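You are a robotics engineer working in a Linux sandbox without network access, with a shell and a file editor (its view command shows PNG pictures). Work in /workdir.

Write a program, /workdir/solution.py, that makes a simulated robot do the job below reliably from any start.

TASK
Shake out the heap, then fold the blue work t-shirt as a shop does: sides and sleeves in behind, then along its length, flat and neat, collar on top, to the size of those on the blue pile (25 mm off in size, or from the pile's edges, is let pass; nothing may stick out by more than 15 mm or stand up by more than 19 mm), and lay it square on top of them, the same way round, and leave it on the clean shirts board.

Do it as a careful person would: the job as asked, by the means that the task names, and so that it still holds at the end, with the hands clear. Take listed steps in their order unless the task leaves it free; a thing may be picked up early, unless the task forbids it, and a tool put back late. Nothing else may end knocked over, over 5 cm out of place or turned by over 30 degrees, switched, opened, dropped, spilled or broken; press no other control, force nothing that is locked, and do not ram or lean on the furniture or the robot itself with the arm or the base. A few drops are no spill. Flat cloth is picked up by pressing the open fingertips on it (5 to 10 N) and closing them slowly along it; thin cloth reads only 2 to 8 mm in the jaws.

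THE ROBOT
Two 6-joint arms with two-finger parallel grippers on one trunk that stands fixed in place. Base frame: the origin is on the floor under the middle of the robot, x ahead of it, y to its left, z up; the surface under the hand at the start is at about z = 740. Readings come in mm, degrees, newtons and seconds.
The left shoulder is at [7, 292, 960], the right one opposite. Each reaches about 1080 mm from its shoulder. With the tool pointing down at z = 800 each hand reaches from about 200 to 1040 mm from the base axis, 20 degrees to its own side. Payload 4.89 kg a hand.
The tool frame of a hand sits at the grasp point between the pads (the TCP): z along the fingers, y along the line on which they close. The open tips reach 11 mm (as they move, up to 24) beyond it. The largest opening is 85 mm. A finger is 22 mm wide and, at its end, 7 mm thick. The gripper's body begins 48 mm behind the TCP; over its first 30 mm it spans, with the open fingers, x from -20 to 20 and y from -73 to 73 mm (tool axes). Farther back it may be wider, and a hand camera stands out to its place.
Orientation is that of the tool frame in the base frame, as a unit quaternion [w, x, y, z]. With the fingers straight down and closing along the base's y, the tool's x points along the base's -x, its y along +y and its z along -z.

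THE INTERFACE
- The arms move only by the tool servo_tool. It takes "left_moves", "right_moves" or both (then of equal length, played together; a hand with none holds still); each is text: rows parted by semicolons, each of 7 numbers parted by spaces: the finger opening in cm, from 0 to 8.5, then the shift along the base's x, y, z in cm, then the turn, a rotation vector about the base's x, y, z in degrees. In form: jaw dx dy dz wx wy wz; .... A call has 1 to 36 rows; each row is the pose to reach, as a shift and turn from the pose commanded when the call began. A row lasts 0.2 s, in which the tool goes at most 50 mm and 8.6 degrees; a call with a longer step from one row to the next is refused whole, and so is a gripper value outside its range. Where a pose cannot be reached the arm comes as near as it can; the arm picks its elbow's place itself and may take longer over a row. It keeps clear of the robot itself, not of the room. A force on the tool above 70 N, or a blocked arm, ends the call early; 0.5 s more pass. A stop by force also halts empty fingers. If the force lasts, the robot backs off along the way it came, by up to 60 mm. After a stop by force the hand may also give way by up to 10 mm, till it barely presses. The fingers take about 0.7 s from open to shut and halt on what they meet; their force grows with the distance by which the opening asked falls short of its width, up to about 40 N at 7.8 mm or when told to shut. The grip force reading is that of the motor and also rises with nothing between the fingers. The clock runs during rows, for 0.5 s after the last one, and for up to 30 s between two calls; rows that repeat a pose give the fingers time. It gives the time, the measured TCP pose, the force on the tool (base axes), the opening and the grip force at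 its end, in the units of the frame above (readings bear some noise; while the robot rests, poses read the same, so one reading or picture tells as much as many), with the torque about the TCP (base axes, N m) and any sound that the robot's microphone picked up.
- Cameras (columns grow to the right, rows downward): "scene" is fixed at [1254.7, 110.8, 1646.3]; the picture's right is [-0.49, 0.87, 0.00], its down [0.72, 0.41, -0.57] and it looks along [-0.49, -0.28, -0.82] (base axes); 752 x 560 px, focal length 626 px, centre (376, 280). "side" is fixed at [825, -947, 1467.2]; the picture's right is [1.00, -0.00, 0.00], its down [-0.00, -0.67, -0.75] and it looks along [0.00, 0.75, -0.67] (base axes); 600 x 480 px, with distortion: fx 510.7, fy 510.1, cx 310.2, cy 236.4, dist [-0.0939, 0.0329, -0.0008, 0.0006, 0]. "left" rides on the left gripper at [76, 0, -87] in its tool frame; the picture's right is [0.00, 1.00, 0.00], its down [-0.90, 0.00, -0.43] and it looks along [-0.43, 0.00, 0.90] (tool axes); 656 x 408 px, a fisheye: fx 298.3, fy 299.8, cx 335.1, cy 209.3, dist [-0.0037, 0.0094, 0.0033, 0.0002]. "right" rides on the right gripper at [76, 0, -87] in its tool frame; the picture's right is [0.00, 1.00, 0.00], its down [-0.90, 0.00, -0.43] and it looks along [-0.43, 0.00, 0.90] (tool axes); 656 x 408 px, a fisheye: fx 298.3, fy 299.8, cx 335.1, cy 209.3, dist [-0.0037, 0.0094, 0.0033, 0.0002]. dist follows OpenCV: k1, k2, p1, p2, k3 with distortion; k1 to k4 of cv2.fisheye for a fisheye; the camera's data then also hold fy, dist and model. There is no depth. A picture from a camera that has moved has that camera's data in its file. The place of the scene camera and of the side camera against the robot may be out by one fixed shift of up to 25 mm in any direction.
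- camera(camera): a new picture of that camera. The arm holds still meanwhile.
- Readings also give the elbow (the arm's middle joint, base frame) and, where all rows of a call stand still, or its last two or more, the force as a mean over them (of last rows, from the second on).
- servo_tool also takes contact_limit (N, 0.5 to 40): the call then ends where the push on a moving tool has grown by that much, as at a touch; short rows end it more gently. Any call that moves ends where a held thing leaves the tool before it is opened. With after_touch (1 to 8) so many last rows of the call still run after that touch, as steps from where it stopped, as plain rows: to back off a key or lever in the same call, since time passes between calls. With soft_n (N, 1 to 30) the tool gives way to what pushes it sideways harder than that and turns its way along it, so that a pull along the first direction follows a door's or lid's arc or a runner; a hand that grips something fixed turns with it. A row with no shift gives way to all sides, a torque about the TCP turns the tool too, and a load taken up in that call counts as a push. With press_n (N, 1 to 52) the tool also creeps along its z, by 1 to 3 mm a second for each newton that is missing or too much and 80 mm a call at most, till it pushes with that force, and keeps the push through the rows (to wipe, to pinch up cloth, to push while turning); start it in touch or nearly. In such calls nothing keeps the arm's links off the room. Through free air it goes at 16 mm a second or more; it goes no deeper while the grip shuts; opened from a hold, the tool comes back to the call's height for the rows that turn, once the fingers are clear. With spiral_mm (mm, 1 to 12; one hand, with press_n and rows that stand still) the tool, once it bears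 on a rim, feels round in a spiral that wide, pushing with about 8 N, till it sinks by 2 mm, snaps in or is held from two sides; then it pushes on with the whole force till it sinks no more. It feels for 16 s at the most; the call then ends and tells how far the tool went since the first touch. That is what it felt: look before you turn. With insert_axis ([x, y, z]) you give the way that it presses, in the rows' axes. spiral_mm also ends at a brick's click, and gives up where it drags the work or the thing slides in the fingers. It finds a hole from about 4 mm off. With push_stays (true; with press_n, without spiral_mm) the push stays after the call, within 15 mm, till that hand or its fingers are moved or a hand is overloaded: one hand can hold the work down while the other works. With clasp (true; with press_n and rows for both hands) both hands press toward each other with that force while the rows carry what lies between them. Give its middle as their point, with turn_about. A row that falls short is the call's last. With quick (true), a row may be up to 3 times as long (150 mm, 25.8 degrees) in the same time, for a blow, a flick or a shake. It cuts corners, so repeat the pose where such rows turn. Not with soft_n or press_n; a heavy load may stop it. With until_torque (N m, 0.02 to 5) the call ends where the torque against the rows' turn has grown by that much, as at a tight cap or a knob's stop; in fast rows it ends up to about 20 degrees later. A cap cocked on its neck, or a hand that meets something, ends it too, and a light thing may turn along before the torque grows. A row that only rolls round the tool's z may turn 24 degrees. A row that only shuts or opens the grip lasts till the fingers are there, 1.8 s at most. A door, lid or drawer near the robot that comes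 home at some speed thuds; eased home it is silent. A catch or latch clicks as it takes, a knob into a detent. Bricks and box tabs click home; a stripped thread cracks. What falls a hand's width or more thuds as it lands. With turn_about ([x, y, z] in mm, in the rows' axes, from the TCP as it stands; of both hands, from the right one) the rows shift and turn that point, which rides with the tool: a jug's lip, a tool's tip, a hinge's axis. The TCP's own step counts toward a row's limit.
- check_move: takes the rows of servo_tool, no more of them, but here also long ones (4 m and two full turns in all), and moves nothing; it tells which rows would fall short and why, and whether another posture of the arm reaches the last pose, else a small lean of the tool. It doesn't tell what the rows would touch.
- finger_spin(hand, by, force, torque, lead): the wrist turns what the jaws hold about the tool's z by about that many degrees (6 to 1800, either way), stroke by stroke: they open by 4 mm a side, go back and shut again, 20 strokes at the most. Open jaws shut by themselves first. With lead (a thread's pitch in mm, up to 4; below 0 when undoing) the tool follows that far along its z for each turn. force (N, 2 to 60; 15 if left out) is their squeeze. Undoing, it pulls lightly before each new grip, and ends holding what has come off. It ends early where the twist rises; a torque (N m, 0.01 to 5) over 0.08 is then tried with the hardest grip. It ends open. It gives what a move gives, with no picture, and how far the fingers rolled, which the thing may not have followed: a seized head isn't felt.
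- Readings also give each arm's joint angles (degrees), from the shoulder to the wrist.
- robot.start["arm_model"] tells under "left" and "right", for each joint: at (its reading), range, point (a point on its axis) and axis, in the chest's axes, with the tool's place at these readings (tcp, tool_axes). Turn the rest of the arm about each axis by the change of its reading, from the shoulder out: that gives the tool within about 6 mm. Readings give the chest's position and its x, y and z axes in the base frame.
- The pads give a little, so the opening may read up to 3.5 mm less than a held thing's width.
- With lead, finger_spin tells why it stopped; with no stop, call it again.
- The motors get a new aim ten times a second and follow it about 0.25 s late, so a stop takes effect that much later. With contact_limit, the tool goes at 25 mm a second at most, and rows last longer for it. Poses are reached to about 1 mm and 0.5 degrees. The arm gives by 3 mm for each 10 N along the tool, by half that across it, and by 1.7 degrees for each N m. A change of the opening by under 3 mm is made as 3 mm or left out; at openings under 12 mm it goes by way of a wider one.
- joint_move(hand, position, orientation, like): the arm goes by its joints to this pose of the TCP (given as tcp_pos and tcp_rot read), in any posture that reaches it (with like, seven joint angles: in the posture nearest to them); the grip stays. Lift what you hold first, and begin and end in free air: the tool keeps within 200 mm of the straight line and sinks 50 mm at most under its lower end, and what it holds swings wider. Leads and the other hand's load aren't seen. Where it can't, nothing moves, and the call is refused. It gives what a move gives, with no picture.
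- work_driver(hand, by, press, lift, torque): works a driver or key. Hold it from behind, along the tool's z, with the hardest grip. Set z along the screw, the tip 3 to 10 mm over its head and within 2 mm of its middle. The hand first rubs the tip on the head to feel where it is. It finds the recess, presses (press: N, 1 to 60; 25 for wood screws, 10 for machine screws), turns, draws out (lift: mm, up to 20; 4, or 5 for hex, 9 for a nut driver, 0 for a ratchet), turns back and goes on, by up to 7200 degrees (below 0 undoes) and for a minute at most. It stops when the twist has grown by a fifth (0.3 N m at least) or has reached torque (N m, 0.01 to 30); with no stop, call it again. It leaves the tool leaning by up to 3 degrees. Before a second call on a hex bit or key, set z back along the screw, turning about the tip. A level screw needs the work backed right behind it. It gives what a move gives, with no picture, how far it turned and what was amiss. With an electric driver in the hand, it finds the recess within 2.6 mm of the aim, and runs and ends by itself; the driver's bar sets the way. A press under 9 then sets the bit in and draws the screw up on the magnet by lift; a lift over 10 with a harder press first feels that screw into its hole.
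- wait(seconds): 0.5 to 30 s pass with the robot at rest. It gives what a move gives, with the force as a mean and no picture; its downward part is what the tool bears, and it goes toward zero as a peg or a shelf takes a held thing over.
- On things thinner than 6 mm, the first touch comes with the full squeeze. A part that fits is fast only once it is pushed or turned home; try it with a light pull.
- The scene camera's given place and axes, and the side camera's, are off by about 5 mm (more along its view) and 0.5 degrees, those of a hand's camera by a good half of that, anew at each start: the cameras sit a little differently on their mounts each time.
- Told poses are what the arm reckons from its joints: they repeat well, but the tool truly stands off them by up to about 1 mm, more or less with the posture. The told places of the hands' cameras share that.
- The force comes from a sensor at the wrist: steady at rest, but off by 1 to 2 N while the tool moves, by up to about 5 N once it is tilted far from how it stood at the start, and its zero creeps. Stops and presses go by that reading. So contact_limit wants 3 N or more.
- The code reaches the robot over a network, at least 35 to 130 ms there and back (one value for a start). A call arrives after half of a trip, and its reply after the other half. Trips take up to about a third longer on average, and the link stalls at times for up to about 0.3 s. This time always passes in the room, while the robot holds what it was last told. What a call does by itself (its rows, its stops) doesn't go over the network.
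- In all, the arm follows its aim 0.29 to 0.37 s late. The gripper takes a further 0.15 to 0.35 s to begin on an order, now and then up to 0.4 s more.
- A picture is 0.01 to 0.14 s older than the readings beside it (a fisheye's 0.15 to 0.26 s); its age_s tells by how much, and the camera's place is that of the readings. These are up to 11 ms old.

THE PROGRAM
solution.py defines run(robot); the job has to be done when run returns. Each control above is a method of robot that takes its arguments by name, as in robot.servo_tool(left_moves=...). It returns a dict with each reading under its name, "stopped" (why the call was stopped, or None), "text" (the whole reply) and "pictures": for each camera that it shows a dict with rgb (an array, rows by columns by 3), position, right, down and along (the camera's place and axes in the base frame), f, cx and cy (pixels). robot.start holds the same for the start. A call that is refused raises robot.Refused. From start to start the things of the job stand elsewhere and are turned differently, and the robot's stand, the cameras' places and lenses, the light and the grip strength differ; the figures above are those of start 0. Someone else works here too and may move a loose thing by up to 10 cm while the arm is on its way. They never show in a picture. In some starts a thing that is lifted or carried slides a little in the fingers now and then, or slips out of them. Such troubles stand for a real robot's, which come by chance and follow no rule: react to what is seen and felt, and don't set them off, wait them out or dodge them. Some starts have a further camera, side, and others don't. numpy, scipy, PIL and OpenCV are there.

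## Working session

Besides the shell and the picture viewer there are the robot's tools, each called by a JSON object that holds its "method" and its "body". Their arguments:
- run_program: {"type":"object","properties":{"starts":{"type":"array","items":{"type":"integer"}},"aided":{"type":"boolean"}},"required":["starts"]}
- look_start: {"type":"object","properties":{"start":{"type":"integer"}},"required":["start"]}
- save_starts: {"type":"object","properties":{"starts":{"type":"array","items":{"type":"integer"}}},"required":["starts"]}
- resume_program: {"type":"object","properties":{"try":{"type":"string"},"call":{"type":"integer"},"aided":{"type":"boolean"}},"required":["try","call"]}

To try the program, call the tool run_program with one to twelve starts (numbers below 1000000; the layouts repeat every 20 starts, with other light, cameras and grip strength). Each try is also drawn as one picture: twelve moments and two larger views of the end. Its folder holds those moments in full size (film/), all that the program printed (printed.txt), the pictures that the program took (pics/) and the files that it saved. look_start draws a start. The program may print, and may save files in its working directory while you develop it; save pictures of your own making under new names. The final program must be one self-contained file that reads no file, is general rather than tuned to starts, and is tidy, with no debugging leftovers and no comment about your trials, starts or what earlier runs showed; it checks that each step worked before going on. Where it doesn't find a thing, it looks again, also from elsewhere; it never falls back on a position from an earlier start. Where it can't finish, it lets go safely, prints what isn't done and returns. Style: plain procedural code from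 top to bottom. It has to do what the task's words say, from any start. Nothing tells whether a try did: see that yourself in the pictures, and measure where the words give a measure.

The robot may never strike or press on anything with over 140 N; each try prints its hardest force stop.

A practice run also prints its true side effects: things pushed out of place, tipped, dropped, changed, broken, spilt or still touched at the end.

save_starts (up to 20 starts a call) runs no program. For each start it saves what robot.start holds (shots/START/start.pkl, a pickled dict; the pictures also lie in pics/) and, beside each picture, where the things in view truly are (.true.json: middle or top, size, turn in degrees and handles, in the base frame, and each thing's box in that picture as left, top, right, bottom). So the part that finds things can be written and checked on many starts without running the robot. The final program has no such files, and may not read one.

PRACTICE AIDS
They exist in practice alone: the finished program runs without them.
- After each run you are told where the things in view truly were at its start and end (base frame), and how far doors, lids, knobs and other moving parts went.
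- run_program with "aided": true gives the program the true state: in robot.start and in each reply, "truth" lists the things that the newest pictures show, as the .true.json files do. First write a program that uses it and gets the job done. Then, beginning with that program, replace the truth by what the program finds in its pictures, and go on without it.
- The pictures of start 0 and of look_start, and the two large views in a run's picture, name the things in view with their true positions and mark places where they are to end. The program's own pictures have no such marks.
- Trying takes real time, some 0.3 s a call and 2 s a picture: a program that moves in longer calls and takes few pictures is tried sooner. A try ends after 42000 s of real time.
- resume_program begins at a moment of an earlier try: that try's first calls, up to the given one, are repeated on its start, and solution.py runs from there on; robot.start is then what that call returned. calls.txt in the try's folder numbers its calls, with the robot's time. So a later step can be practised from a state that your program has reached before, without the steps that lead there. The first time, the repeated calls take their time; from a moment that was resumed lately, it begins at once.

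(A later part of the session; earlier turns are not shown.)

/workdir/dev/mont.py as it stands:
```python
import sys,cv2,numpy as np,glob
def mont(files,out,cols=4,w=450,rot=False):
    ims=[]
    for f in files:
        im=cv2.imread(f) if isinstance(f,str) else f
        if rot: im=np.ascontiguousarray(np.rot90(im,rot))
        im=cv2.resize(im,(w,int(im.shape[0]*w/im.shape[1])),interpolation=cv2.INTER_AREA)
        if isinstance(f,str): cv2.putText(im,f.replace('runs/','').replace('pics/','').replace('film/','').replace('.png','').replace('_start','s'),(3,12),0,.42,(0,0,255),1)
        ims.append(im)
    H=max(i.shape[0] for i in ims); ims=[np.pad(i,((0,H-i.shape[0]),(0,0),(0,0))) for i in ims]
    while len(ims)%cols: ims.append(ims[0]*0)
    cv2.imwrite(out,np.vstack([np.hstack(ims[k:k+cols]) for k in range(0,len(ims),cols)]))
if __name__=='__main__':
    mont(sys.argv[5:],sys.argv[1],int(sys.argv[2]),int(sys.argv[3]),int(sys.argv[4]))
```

View /workdir/v/a.png

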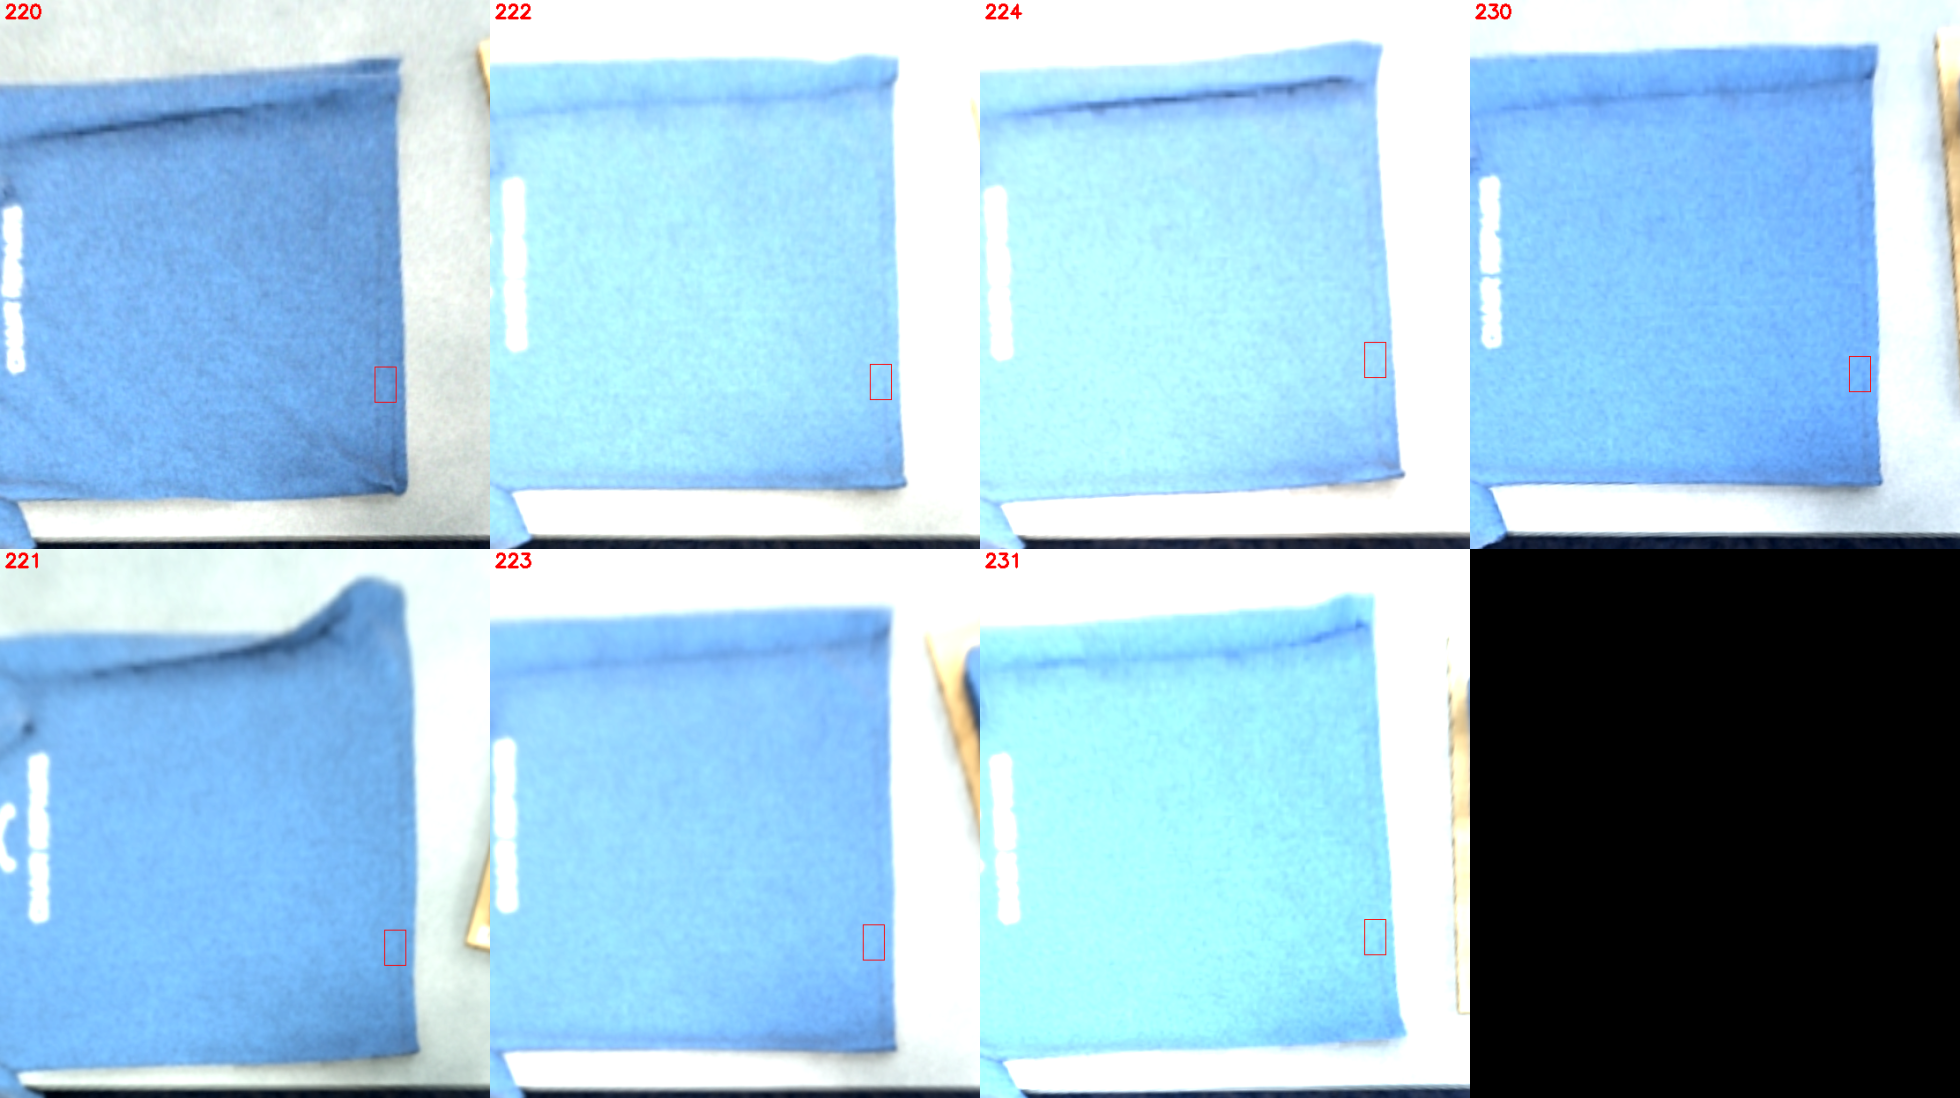

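```bash
cd /workdir; for s in 226 225 228; do echo "== $s"; sed -n '16,60p' runs/013_start$s/log.txt | grep -v photo | cut -c1-230; done
```

```text
== 226
      edge 590.0 top 32.55685764947565 clear -151.42619743947583
  7 [   21s t=9.3] grab_heap>see_shirt>move {'quick': True} l:[610,520,439,0,20,0] F[0.0,0.0,0.1] w85.2 g0 r:[610,60,440,0,20,0] F[-0.2,-0.2,1.0] w85.2 g0
         T [[713,75,743],[817,101,742],[726,-42,752],[738,142,741],[916,51,744]] 0.12 884.0
         T [[713,75,743],[817,101,742],[726,-42,752],[738,142,741],[916,51,744]] 0.12 884.0
 10 [   49s t=12.1] shake_out>grab_heap>move {'quick': True} l:[610,520,440,0,20,0] F[0.1,0.0,0.1] w85.2 g0 r:[818,76,74,-22,0,0] F[0.1,0.4,1.4] w40.8 g0
 11 [  267s t=15.5] shake_out>grab_heap>work_jaws  l:[610,520,440,0,20,0] F[0.4,-0.1,0.3] w85.2 g0 r:[818,76,75,-22,0,0] F[0.1,0.4,0.8] w4.8 g26
 12 [  365s t=17.1] shake_out>move {'quick': True} l:[610,520,439,0,20,0] F[-0.1,-0.6,0.3] w85.2 g0 r:[819,76,293,-22,10,7] F[0.1,-0.6,-1.3] w4.8 g26
 13 [  492s t=19.4] take_diagonal>take_lowest>move {'quick': True} l:[695,169,310,-48,61,-66] F[0.9,0.0,0.7] w85.2 g0 r:[650,-100,731,45,29,16] F[0.1,-0.6,-2.4] w4.4 g26
 14 [  660s t=22.5] take_diagonal>take_lowest>shake {'quick': True} l:[695,170,310,-48,61,-67] F[1.1,-0.1,-0.1] w85.2 g0 r:[650,-100,731,45,29,16] F[0.2,-0.3,-3.0] w4.4 g26
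 15 [  776s t=24.3] take_diagonal>take_lowest>move {'quick': True} l:[694,100,310,-48,60,-67] F[1.0,-0.1,-0.1] w85.2 g0 r:[650,-99,730,45,28,15] F[-0.5,-1.1,-1.9] w4.4 g26
         T [[679,-177,1193],[720,-140,1220],[638,-8,1070],[612,-163,1072],[632,-62,1105]] 0.1 1502.0
      SETBACK a camera's view is blocked
 17 [  882s t=25.4] put_down>move  l:[695,100,350,-48,60,-67] F[0.7,-0.9,-0.1] w85.2 g0 r:[651,-100,769,45,34,19] F[0.6,-0.6,-2.0] w4.4 g26
 18 [ 1035s t=27.0] put_down>let_go  l:[648,152,350,-48,60,-67] F[1.2,-0.6,0.4] w85.2 g0 r:[650,-99,770,45,34,19] F[0.1,-0.5,-2.4] w4.4 g26
 19 [ 1367s t=30.1] put_down>move {'quick': True} l:[610,479,441,0,21,0] F[-0.1,-0.4,0.3] w85.2 g0 r:[650,-99,770,45,35,19] F[-0.2,-0.4,-2.3] w4.4 g26
 20 [ 1883s t=34.3] put_down>move {'quick': True} l:[610,479,441,0,20,0] F[-0.4,-0.2,0.5] w85.2 g0 r:[840,170,121,45,14,10] F[-0.1,-0.2,0.1] w4.4 g26
 21 [ 2121s t=37.0] put_down>let_go  l:[610,479,441,0,20,0] F[-0.2,-0.1,0.2] w85.2 g0 r:[824,157,187,45,13,10] F[-0.1,0.0,-0.8] w84.8 g0
 22 [ 2202s t=39.2] grab_heap>see_shirt>move {'quick': True} l:[610,520,440,0,20,0] F[0.0,-0.7,0.0] w85.2 g0 r:[609,61,439,0,20,0] F[-0.2,0.0,0.8] w84.8 g0
         T [[874,102,742],[904,140,741],[793,284,741],[797,115,741],[801,228,747]] 0.12 895.0
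         T [[874,102,742],[904,140,741],[793,284,741],[797,115,741],[801,228,747]] 0.12 895.0
 25 [ 2293s t=42.2] shake_out>grab_heap>move {'quick': True} l:[609,520,440,0,20,0] F[0.2,-0.4,0.3] w85.2 g0 r:[837,176,75,-18,13,10] F[-0.1,0.1,1.6] w40.4 g0
 26 [ 2507s t=44.9] shake_out>grab_heap>work_jaws  l:[610,520,440,0,20,0] F[0.2,-0.4,0.3] w85.2 g0 r:[837,176,76,-18,13,10] F[0.4,0.5,-0.2] w4.8 g16
 27 [ 2696s t=47.4] shake_out>move {'quick': True} l:[610,520,440,0,20,0] F[-0.5,0.0,0.3] w85.2 g0 r:[837,177,294,-18,21,16] F[-0.5,-0.3,-0.8] w4.8 g16
 28 [ 2876s t=50.1] take_diagonal>take_lowest>move {'quick': True} l:[695,169,310,-48,60,-67] F[0.2,-0.1,-0.2] w85.2 g0 r:[650,-101,731,45,28,15] F[0.4,-0.2,-1.8] w4.8 g15
 29 [ 3122s t=54.1] take_diagonal>take_lowest>shake {'quick': True} l:[695,170,310,-48,60,-67] F[0.7,-0.4,0.4] w85.2 g0 r:[651,-101,731,45,29,16] F[-0.4,-0.6,-1.5] w4.4 g15
 30 [ 3215s t=55.9] take_diagonal>take_lowest>move {'quick': True} l:[694,100,310,-48,60,-67] F[0.9,0.0,-0.2] w85.2 g0 r:[650,-100,730,45,29,16] F[0.4,-0.4,-2.2] w4.4 g16
         T [[741,-72,1177],[683,-6,1194],[568,-100,1071],[712,-132,1056],[623,-101,1095]] 0.09 1500.0
      SETBACK a camera's view is blocked
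 32 [ 3336s t=57.9] put_down>move  l:[695,100,350,-48,60,-67] F[0.9,-0.2,0.1] w85.2 g0 r:[650,-100,770,45,34,19] F[-0.1,-0.8,-1.9] w4.4 g16
 33 [ 3431s t=59.5] put_down>let_go  l:[648,152,350,-48,60,-67] F[1.3,-0.6,0.3] w85.2 g0 r:[650,-100,770,45,34,19] F[0.1,-0.8,-2.0] w4.4 g16
 34 [ 3646s t=62.6] put_down>move {'quick': True} l:[609,480,440,0,20,0] F[0.3,-0.3,0.6] w85.2 g0 r:[651,-100,769,45,34,19] F[0.7,-0.2,-1.7] w4.4 g15
 35 [ 4011s t=67.7] put_down>move {'quick': True} l:[610,480,441,0,20,0] F[-0.1,0.1,0.8] w85.2 g0 r:[839,170,122,45,14,10] F[-0.2,-0.2,-0.3] w4.4 g16
 36 [ 4121s t=70.3] put_down>let_go  l:[610,480,440,0,20,0] F[0.2,-0.1,0.6] w85.2 g0 r:[823,157,187,45,14,10] F[1.0,0.0,-1.3] w85.2 g0
 37 [ 4127s t=72.4] grab_heap>see_shirt>move {'quick': True} l:[610,520,440,0,20,0] F[-0.1,0.0,0.4] w85.2 g0 r:[609,60,441,0,20,0] F[-0.3,-0.2,0.5] w85.2 g0
         T [[931,190,742],[865,252,748],[737,177,741],[891,160,741],[803,178,742]] 0.12 901.0
         T [[931,190,742],[865,252,748],[737,177,741],[891,160,741],[803,178,742]] 0.12 901.0
 40 [ 4218s t=75.5] shake_out>grab_heap>move {'quick': True} l:[610,520,440,0,20,0] F[-0.2,-0.5,0.5] w85.2 g0 r:[858,163,75,-19,14,10] F[0.4,-0.5,1.4] w39.6 g0
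== 225
      edge 590.0 top 36.59283946029858 clear -138.14373316795502
  7 [   24s t=9.0] grab_heap>see_shirt>move {'quick': True} l:[610,520,440,0,20,0] F[0.3,-0.2,0.4] w85.0 g0 r:[610,60,440,0,20,0] F[0.4,1.5,-0.2] w85.0 g0
         T [[713,75,743],[817,101,742],[726,-42,752],[738,142,741],[916,51,744]] 0.12 884.0
         T [[713,75,743],[817,101,742],[726,-42,752],[738,142,741],[916,51,744]] 0.12 884.0
 10 [   66s t=11.7] shake_out>grab_heap>move {'quick': True} l:[610,520,440,0,20,0] F[0.2,-0.1,0.2] w85.0 g0 r:[818,76,75,33,0,0] F[-0.4,0.2,1.1] w39.5 g0
 11 [  254s t=14.6] shake_out>grab_heap>work_jaws  l:[610,520,440,0,20,0] F[0.3,0.0,0.0] w85.0 g0 r:[819,76,75,33,0,0] F[-0.3,0.3,0.9] w4.9 g19
 12 [  337s t=16.2] shake_out>move {'quick': True} l:[610,520,440,0,20,0] F[0.2,-0.1,0.3] w85.0 g0 r:[818,76,295,33,10,7] F[0.1,2.0,-2.0] w4.9 g19
 13 [  449s t=18.6] take_diagonal>take_lowest>move {'quick': True} l:[695,170,310,-48,60,-67] F[-0.6,0.8,-0.4] w85.0 g0 r:[650,-101,731,45,29,15] F[0.1,3.1,-1.5] w4.9 g18
 14 [  576s t=21.7] take_diagonal>take_lowest>shake {'quick': True} l:[695,170,310,-48,60,-67] F[-0.3,0.6,-0.3] w85.0 g0 r:[651,-99,730,45,29,16] F[0.7,2.7,-2.2] w4.9 g19
 15 [  679s t=23.5] take_diagonal>take_lowest>move {'quick': True} l:[694,100,310,-48,60,-67] F[-0.1,0.8,-0.4] w85.0 g0 r:[650,-100,730,45,29,16] F[1.1,2.8,-2.0] w4.9 g18
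         T [[620,-150,1161],[657,-113,1153],[753,-74,1086],[592,-87,1062],[704,-19,1127]] 0.09 1491.0
 17 [  836s t=25.8] take_diagonal>take_lowest>move {'quick': True} l:[451,-9,375,-35,74,-52] F[0.5,0.6,0.0] w85.0 g0 r:[650,-101,731,45,29,16] F[0.6,3.0,-1.7] w4.9 g19
         T [[619,-150,1162],[657,-113,1153],[753,-73,1086],[592,-86,1062],[705,-19,1127]] 0.09 1491.0
      end [ 591.  -93. 1062.] share 0.98
 19 [ 1017s t=27.9] take_diagonal>take_lowest>move  l:[608,-105,339,-35,74,-52] F[0.0,0.7,-0.1] w85.0 g0 r:[650,-101,730,45,28,16] F[1.4,2.8,-1.9] w4.9 g18
         T [[619,-152,1162],[659,-114,1153],[754,-75,1086],[611,-98,1062],[707,-21,1127]] 0.09 1491.0
== 228
      edge 590.0 top 44.22043273252633 clear -223.97420158986645
  7 [   22s t=8.7] grab_heap>see_shirt>move {'quick': True} l:[611,520,440,0,20,0] F[-0.1,-0.5,-1.1] w85.2 g0 r:[609,60,440,0,20,0] F[0.5,-0.9,-1.5] w85.2 g0
         T [[713,75,743],[817,101,742],[726,-42,752],[738,142,741],[916,51,744]] 0.12 884.0
         T [[713,75,743],[817,101,742],[726,-42,752],[738,142,741],[916,51,744]] 0.12 884.0
 10 [   63s t=11.2] shake_out>grab_heap>move {'quick': True} l:[610,520,440,0,20,0] F[0.4,-0.1,-1.6] w85.2 g0 r:[823,74,74,73,1,0] F[-0.4,-0.2,1.0] w40.5 g0
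 11 [  223s t=13.4] shake_out>grab_heap>work_jaws  l:[611,520,440,0,20,0] F[0.4,-0.3,-1.4] w85.2 g0 r:[823,74,75,73,1,0] F[-0.1,0.0,0.6] w4.0 g36
 12 [  314s t=15.0] shake_out>move {'quick': True} l:[610,519,440,0,20,0] F[0.2,-0.7,-1.1] w85.2 g0 r:[822,74,296,73,10,7] F[-0.3,-0.8,-0.9] w4.0 g36
 13 [  425s t=17.3] take_diagonal>take_lowest>move {'quick': True} l:[694,170,310,-48,60,-67] F[0.0,-2.0,-7.0] w85.2 g0 r:[650,-101,729,45,29,15] F[0.6,-1.9,-2.7] w4.0 g36
 14 [  553s t=20.1] take_diagonal>take_lowest>shake {'quick': True} l:[695,170,309,-48,60,-67] F[0.1,-2.4,-7.6] w85.2 g0 r:[651,-101,729,45,29,15] F[0.4,-1.9,-2.4] w4.0 g36
 15 [  645s t=21.8] take_diagonal>take_lowest>move {'quick': True} l:[695,100,310,-48,61,-67] F[-0.3,-1.7,-7.3] w85.2 g0 r:[650,-100,730,45,29,15] F[0.6,-2.1,-2.1] w4.0 g36
         T [[621,-115,1156],[662,-132,1159],[728,-144,1107],[600,-51,1068],[770,-91,1144]] 0.09 1502.0
 17 [  781s t=24.0] take_diagonal>take_lowest>move {'quick': True} l:[459,-8,389,-35,73,-52] F[0.4,-1.8,-7.2] w85.2 g0 r:[650,-100,730,45,29,15] F[0.5,-2.0,-2.3] w4.0 g36
         T [[620,-113,1156],[662,-131,1159],[730,-142,1107],[599,-50,1068],[769,-89,1145]] 0.09 1502.0
      end [ 602.  -62. 1065.] share 0.92
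 19 [  943s t=25.9] take_diagonal>take_lowest>move  l:[618,-73,346,-35,74,-52] F[0.3,-1.6,-6.9] w85.2 g0 r:[649,-100,730,45,29,15] F[0.3,-1.9,-2.8] w4.0 g36
         T [[622,-115,1156],[664,-133,1159],[730,-144,1108],[614,-59,1066],[771,-90,1145]] 0.09 1502.0
```

```bash
cd /workdir; R=runs/013_start; ls ${R}226/pics/*.png | tr '\n' ' '; python3 dev/mont.py v/a.png 4 490 0 $(ls ${R}226/pics/*.png | sed -n '10,13p') ${R}220/map1[2-9]* ${R}232/map1[2-9]* ${R}232/map2* ${R}229/map1[2-9]*
```

```text
runs/013_start226/pics/000_left.png runs/013_start226/pics/000_right.png runs/013_start226/pics/000_scene.png runs/013_start226/pics/000_side.png runs/013_start226/pics/002_right.png runs/013_start226/pics/004_right.png runs/013_start226/pics/007_right.png runs/013_start226/pics/009_left.png runs/013_start226/pics/010_right.png runs/013_start226/pics/019_left.png runs/013_start226/pics/029_left.png runs/013_start226/pics/030_right.png runs/013_start226/pics/040_left.png runs/013_start226/pics/049_left.png runs/013_start226/pics/050_right.png runs/013_start226/pics/060_left.png runs/013_start226/pics/070_left.png runs/013_start226/pics/071_right.png runs/013_start226/pics/081_left.png 
```

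View /workdir/v/a.png

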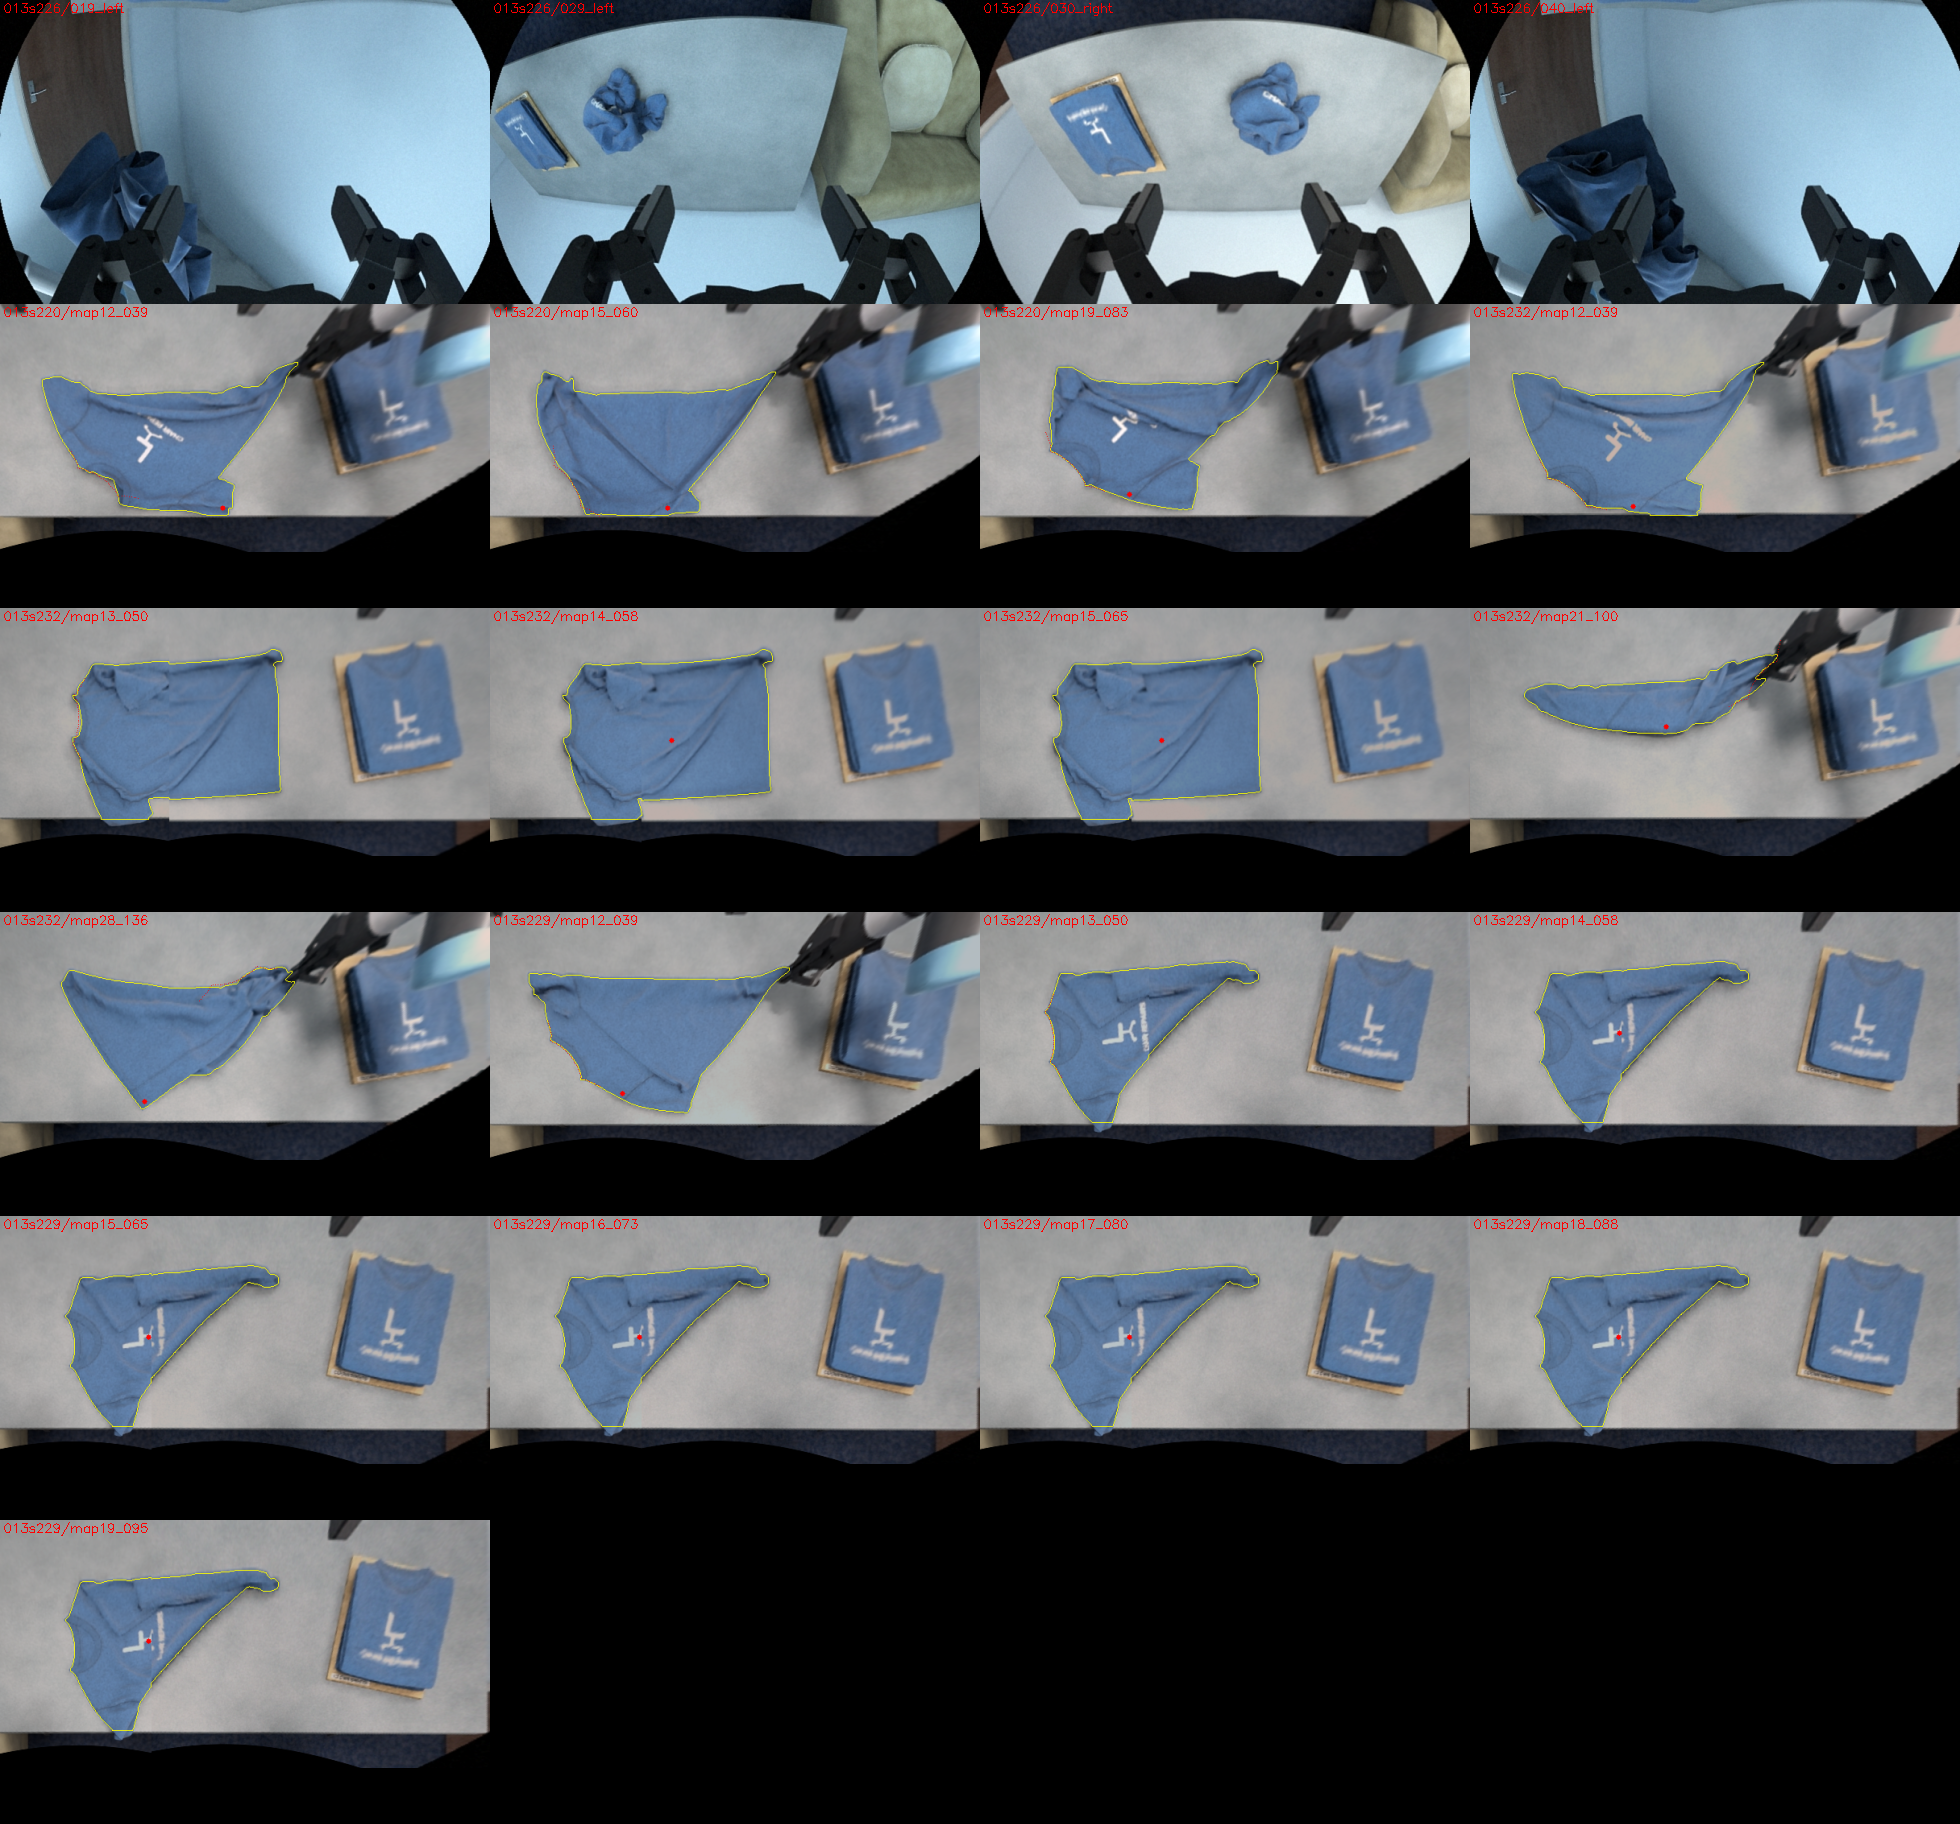

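```bash
cd /workdir; cat > dev/story.py <<'E'
"""story.py log: the mid-air grasps and lays, with the corners' places relative to the gripped end"""
import sys,re,json,numpy as np
for f in sys.argv[1:]:
    print('==',f); T=None; last=''
    for l in open(f):
        if ' T [[' in l: T=np.array(json.loads(l.split('T ')[1].split(' ')[0])); 
        m=re.search(r'end \[\s*(\S+)\s+(\S+)\s+(\S+)\s*\]',l)
        if m:
            e=np.array([float(v) for v in m.groups()]); print('   end',e.astype(int),' '.join(f"{n}{(p-e).astype(int).tolist()}".replace(' ','') for n,p in zip(('h1','h2','s1','s2','neck'),T)))
        elif 'take_lowest>work_jaws' in l or 'grab_heap>work_jaws' in l: print('     ',re.findall(r't=\S+',l)[0],'grab' if 'grab' in l else '',re.findall(r' w[\d.]+ g\d+',l))
        elif 'length ' in l and 'strip' not in l or 'SETBACK' in l: print(l.rstrip())
        elif 'collar [' in l: print(l.rstrip(),' '.join(f"{n}{p.tolist()}".replace(' ','') for n,p in zip(('h1','h2','s1','s2','neck'),T)))
        elif 'lay_from_side>shake' in l or 'lay_diagonal>shake' in l: print('     ',re.findall(r't=\S+ \S+',l)[0],re.findall(r'F\S+ w\S+',l))
E
python3 dev/story.py runs/013_start{221,229,232,220,222}/log.txt
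```

```text
== runs/013_start221/log.txt
      t=14.5] grab [' w85.0 g0', ' w3.9 g26']
   end [ 586 -110 1054] h1[40,-37,110] h2[76,-8,99] s1[166,2,25] s2[2,1,4] neck[139,93,63]
      t=31.9]  [' w2.3 g26', ' w3.9 g26']
      length 398
   end [606 129 922] h1[58,-29,227] h2[-12,2,0] s1[130,-25,100] s2[50,-28,734] neck[91,42,430]
      t=55.7]  [' w2.3 g26', ' w2.7 g10']
      length 727
      t=60.9] shake_out>lay_diagonal>shake ['F[-0.1,-5.9,-0.6] w2.3', 'F[0.1,5.4,-1.6] w2.7']
      collar [ 912. -116.   64.] error 4.25 h1[743,171,742] h2[983,-112,796] s1[822,-59,741] s2[988,411,752] neck[888,294,742]
   end [673  54 967] h1[-26,54,675] h2[-89,38,323] s1[-14,-22,-4] s2[-26,-13,205] neck[18,67,70]
      t=103.0]  [' w5.5 g18', ' w2.7 g9']
      length 684
      t=108.2] shake_out>lay_diagonal>shake ['F[-0.2,-0.4,-0.7] w5.5', 'F[0.5,0.3,-1.7] w2.7']
      collar [701.  -8.  45.] error 0.8 h1[986,607,758] h2[696,316,757] s1[989,-119,829] s2[634,354,746] neck[711,11,742]
   end [755  69 993] h1[-141,29,204] h2[9,-5,-6] s1[-126,-77,85] s2[-101,17,652] neck[-137,77,416]
      t=150.3]  [' w4.7 g24', ' w2.3 g26']
      length 667
      t=155.6] shake_out>lay_diagonal>shake ['F[-0.1,-0.5,-0.2] w4.3', 'F[0.3,1.1,-1.6] w2.3']
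      collar [714. 488. -46.] error 1.64 h1[684,189,742] h2[996,-119,785] s1[604,131,741] s2[999,560,753] neck[725,477,742]
      t=183.1] spread_face_up>lay_from_side>shake ['F[0.2,-0.3,-0.4] w3.9', 'F[0.6,1.2,-2.1] w2.3']
      collar [862. 558. -91.] error 2.15 h1[627,-124,755] h2[1100,-105,752] s1[890,409,746] s2[580,409,656] neck[858,543,742]
      collar [798. 734. -91.] error 1.81 h1[701,61,742] h2[709,106,742] s1[747,584,741] s2[851,575,760] neck[798,722,742]
== runs/013_start229/log.txt
      t=15.3] grab [' w85.2 g0', ' w4.8 g25']
   end [ 609 -172 1069] h1[83,0,124] h2[118,38,158] s1[11,151,2] s2[-2,5,3] neck[16,97,37]
      t=32.2]  [' w2.8 g25', ' w4.4 g25']
      length 388
   end [564  58 945] h1[152,-7,210] h2[-1,-4,-1] s1[117,96,155] s2[78,44,701] neck[30,69,518]
      t=58.3]  [' w2.8 g25', ' w2.8 g25']
      length 706
      t=63.6] shake_out>lay_diagonal>shake ['F[-0.9,-0.2,-1.5] w2.8', 'F[-0.3,0.6,-0.2] w2.8']
      collar [792. 519. -52.] error 1.46 h1[686,169,757] h2[987,-111,807] s1[642,185,741] s2[989,610,761] neck[802,508,742]
      t=91.2] spread_face_up>lay_from_side>shake ['F[-0.6,-0.9,-1.2] w2.4', 'F[-0.5,1.1,-0.4] w2.8']
      collar [862. 544. -85.] error 1.9 h1[950,331,764] h2[1044,-105,742] s1[898,413,746] s2[575,384,727] neck[861,530,742]
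      SETBACK the hem has no clear corner
      t=120.7] grab [' w85.2 g0', ' w0.0 g20']
      t=125.8] grab [' w85.2 g0', ' w0.0 g20']
      SETBACK a place is out of the right hand's reach
      t=145.8] grab [' w85.2 g0', ' w0.0 g19']
      t=149.9] grab [' w85.2 g0', ' w0.0 g20']
      SETBACK a place is out of the right hand's reach
      t=169.9] grab [' w85.2 g0', ' w0.0 g18']
      t=174.1] grab [' w85.2 g0', ' w0.0 g20']
      SETBACK a place is out of the right hand's reach
== runs/013_start232/log.txt
      t=16.2] grab [' w85.3 g0', ' w3.9 g41']
   end [ 596 -158 1048] h1[103,110,124] h2[58,162,93] s1[-3,-1,-7] s2[134,89,44] neck[66,4,51]
      t=33.9]  [' w2.3 g41', ' w3.9 g41']
      length 408
   end [583  53 945] h1[-15,-3,-4] h2[62,-20,216] s1[59,52,699] s2[93,58,57] neck[146,-28,383]
      t=55.5]  [' w2.3 g41', ' w4.4 g41']
      length 705
      t=60.6] shake_out>lay_diagonal>shake ['F[-0.4,-0.3,-0.9] w2.3', 'F[0.7,0.7,-0.8] w4.4']
      collar [666. 454. -37.] error 1.16 h1[992,-120,801] h2[783,167,741] s1[997,627,747] s2[621,87,741] neck[670,447,742]
      t=82.7] spread_face_up>lay_from_side>shake ['F[0.0,-3.8,-1.2] w2.3', 'F[0.3,3.8,-0.4] w4.4']
      collar [901. 527. -92.] error 3.69 h1[1073,-113,750] h2[678,-106,744] s1[577,419,694] s2[942,372,745] neck[869,511,745]
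      SETBACK the shirt did not lie down flat
      t=111.6] grab [' w85.3 g0', ' w0.0 g31']
      t=115.5] grab [' w85.3 g0', ' w0.0 g33']
      t=123.1] grab [' w85.3 g0', ' w0.0 g27']
   end [ 592 -162  935] h1[22,-21,143] h2[24,-24,190] s1[19,30,169] s2[74,68,209] neck[52,127,250]
      t=153.7]  [' w3.1 g19', ' w2.3 g36']
      length 532
   end [678 125 992] h1[-67,-41,569] h2[-62,-47,521] s1[-42,-32,95] s2[6,7,114] neck[24,28,4]
      t=177.8]  [' w3.1 g19', ' w3.6 g6']
      length 659
      t=183.2] shake_out>lay_diagonal>shake ['F[0.0,-0.9,-0.9] w3.1', 'F[-0.1,0.6,-1.7] w3.6']
      collar [1029. -146.   52.] error 5.91 h1[920,431,767] h2[910,383,770] s1[961,26,798] s2[908,-21,757] neck[973,-111,746]
   end [ 638   68 1168] h1[45,89,228] h2[23,81,294] s1[67,-63,230] s2[-1,-3,6] neck[-76,-33,133]
      t=233.5]  [' w3.9 g40', ' w3.6 g40']
      length 481
   end [ 631 -127  991] h1[0,12,157] h2[16,-10,-2] s1[101,-49,283] s2[17,24,669] neck[68,64,593]
      t=253.5]  [' w2.9 g41', ' w3.6 g40']
      length 658
      t=258.9] shake_out>lay_diagonal>shake ['F[-0.2,-0.7,-0.8] w2.3', 'F[-0.2,0.9,-1.7] w3.1']
      collar [1047.   30. -158.] error 5.38 h1[685,354,744] h2[973,553,742] s1[744,153,741] s2[993,-99,781] neck[986,5,750]
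   end [692 111 963] h1[-32,1,693] h2[-77,30,328] s1[-9,37,2] s2[-137,-72,190] neck[-50,-94,24]
      t=299.0]  [' w2.9 g41', ' w2.9 g41']
      length 688
      t=304.5] shake_out>lay_diagonal>shake ['F[0.1,-0.6,-0.8] w2.9', 'F[0.0,1.5,-1.5] w2.9']
      collar [ 971. -125.   69.] error 5.84 h1[1000,587,741] h2[671,395,747] s1[905,-109,749] s2[928,108,810] neck[1021,-85,768]
   end [724  87 957] h1[-72,65,330] h2[-66,21,725] s1[-100,-87,211] s2[11,9,-1] neck[-156,-52,70]
      t=344.1]  [' w2.9 g41', ' w0.0 g31']
   end [720  89 955] h1[-69,63,332] h2[-62,19,728] s1[-76,-97,214] s2[12,11,0] neck[-173,-58,75]
      t=356.2]  [' w2.9 g41', ' w0.0 g33']
   end [702  65 956] h1[-50,87,331] h2[-44,44,726] s1[-72,-60,212] s2[52,9,0] neck[-139,-40,73]
      t=368.1]  [' w2.9 g41', ' w0.0 g33']
   end [697  59 953] h1[-44,92,334] h2[-39,48,729] s1[-70,-54,215] s2[48,19,1] neck[-137,-35,77]
      t=379.4]  [' w2.9 g41', ' w0.0 g32']
   end [696  57 952] h1[-43,95,335] h2[-37,51,730] s1[-69,-50,215] s2[47,23,2] neck[-134,-33,78]
      t=390.7]  [' w2.9 g41', ' w0.0 g32']
   end [700  60 955] h1[-49,92,333] h2[-42,49,728] s1[-74,-53,213] s2[42,20,0] neck[-139,-37,76]
      t=402.8]  [' w2.9 g41', ' w0.0 g33']
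== runs/013_start220/log.txt
      t=14.6] grab [' w85.3 g0', ' w4.3 g41']
   end [ 599 -160 1031] h1[81,127,141] h2[30,143,113] s1[7,-8,-3] s2[114,118,58] neck[83,19,63]
      t=30.4]  [' w2.4 g41', ' w4.3 g41']
      length 424
   end [558  46 946] h1[-11,-3,-3] h2[52,-4,206] s1[88,55,697] s2[126,44,52] neck[105,-63,387]
      t=54.0]  [' w2.4 g41', ' w5.6 g8']
      length 707
      t=60.0] shake_out>lay_diagonal>shake ['F[-0.4,-0.3,-1.1] w2.4', 'F[-0.8,1.5,-0.4] w5.6']
      collar [698. 451. -35.] error 6.18 h1[978,-113,808] h2[781,157,741] s1[988,630,744] s2[623,87,741] neck[711,414,741]
   end [731 150 978] h1[-26,-128,228] h2[3,0,-3] s1[-121,-38,23] s2[-96,-64,686] neck[-149,-81,331]
      t=102.4]  [' w4.1 g33', ' w2.0 g12']
      length 681
      t=107.4] shake_out>lay_diagonal>shake ['F[-0.5,-0.6,-0.8] w3.6', 'F[-1.0,0.8,0.1] w2.0']
      collar [684. 514. -57.] error 4.14 h1[668,201,753] h2[995,-87,756] s1[641,166,741] s2[988,578,767] neck[661,490,743]
   end [ 743   99 1054] h1[5,17,1] h2[5,-69,219] s1[-84,-22,622] s2[-83,68,72] neck[-166,13,369]
      t=155.0]  [' w7.6 g10', ' w3.6 g14']
      length 605
      t=159.7] shake_out>lay_diagonal>shake ['F[-0.4,-0.7,-1.2] w7.1', 'F[-0.8,1.5,-0.5] w3.2']
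      collar [740. 482. -45.] error 2.44 h1[991,-112,783] h2[958,57,760] s1[992,456,755] s2[618,127,741] neck[750,479,742]
      t=187.8] spread_face_up>lay_from_side>shake ['F[-0.5,-1.0,-0.9] w3.2', 'F[-0.9,1.9,0.3] w3.2']
      collar [869. 557. -92.] error 2.68 h1[1058,-116,754] h2[655,-119,742] s1[578,420,666] s2[902,403,749] neck[863,547,742]
      t=216.0] spread_face_up>lay_from_side>shake ['F[-0.5,-0.8,-1.0] w3.6', 'F[-0.1,1.1,-1.0] w6.4']
      collar [865. 565. -88.] error 2.04 h1[651,-114,742] h2[1057,-103,749] s1[885,439,747] s2[581,414,668] neck[867,555,742]
      collar [802. 719. -93.] error 2.6 h1[681,55,755] h2[795,57,742] s1[756,555,741] s2[846,586,758] neck[803,707,742]
== runs/013_start222/log.txt
      t=16.1] grab [' w85.3 g0', ' w4.4 g37']
   end [ 590 -145 1040] h1[105,109,136] h2[52,131,103] s1[1,-8,-5] s2[134,97,49] neck[89,-6,56]
      t=34.4]  [' w2.4 g37', ' w4.4 g37']
      length 415
   end [604  87 941] h1[-6,-19,-6] h2[21,-79,220] s1[43,24,703] s2[74,-2,66] neck[116,-83,399]
      t=59.0]  [' w2.4 g37', ' w4.8 g6']
      length 707
      t=64.5] shake_out>lay_diagonal>shake ['F[-0.5,-0.5,-0.5] w2.4', 'F[0.3,0.7,-0.8] w4.8']
      collar [688. 461. -40.] error 0.82 h1[1006,-123,808] h2[756,171,742] s1[1010,628,759] s2[630,91,741] neck[694,451,742]
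      t=91.5] spread_face_up>lay_from_side>shake ['F[0.1,-4.4,-0.7] w3.1', 'F[0.5,4.3,-1.5] w4.8']
      collar [909. 552. -94.] error 1.88 h1[1087,-118,760] h2[673,-104,745] s1[581,423,696] s2[928,380,750] neck[904,537,742]
      t=121.9] spread_face_up>lay_from_side>shake ['F[-0.2,-0.6,-1.0] w3.7', 'F[0.4,0.8,-1.4] w2.7']
      collar [881. 567. -87.] error 1.59 h1[644,-120,742] h2[1055,-109,747] s1[898,429,746] s2[575,408,679] neck[879,552,742]
      collar [803. 721. -92.] error 2.05 h1[702,37,742] h2[777,46,742] s1[752,570,741] s2[867,575,747] neck[802,705,742]
```

```bash
cd /workdir; R=runs/013_start; ls ${R}232/pics/*.png | tail -24 | tr '\n' ' '; python3 dev/mont.py v/a.png 4 490 0 ${R}221/map1[2-9]* ${R}232/map3*  $(ls ${R}232/pics/*.png | tail -7) ${R}22[234]/map12* ${R}23[01]/map12* 
```

```text
runs/013_start232/pics/167_left.png runs/013_start232/pics/178_right.png runs/013_start232/pics/180_right.png runs/013_start232/pics/182_right.png runs/013_start232/pics/186_scene.png runs/013_start232/pics/190_left.png runs/013_start232/pics/200_right.png runs/013_start232/pics/203_right.png runs/013_start232/pics/205_right.png runs/013_start232/pics/209_right.png runs/013_start232/pics/211_right.png runs/013_start232/pics/213_right.png runs/013_start232/pics/218_right.png runs/013_start232/pics/220_right.png runs/013_start232/pics/222_right.png runs/013_start232/pics/226_right.png runs/013_start232/pics/228_right.png runs/013_start232/pics/230_right.png runs/013_start232/pics/235_right.png runs/013_start232/pics/237_right.png runs/013_start232/pics/239_right.png runs/013_start232/pics/243_right.png runs/013_start232/pics/245_right.png runs/013_start232/pics/248_right.png 
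```

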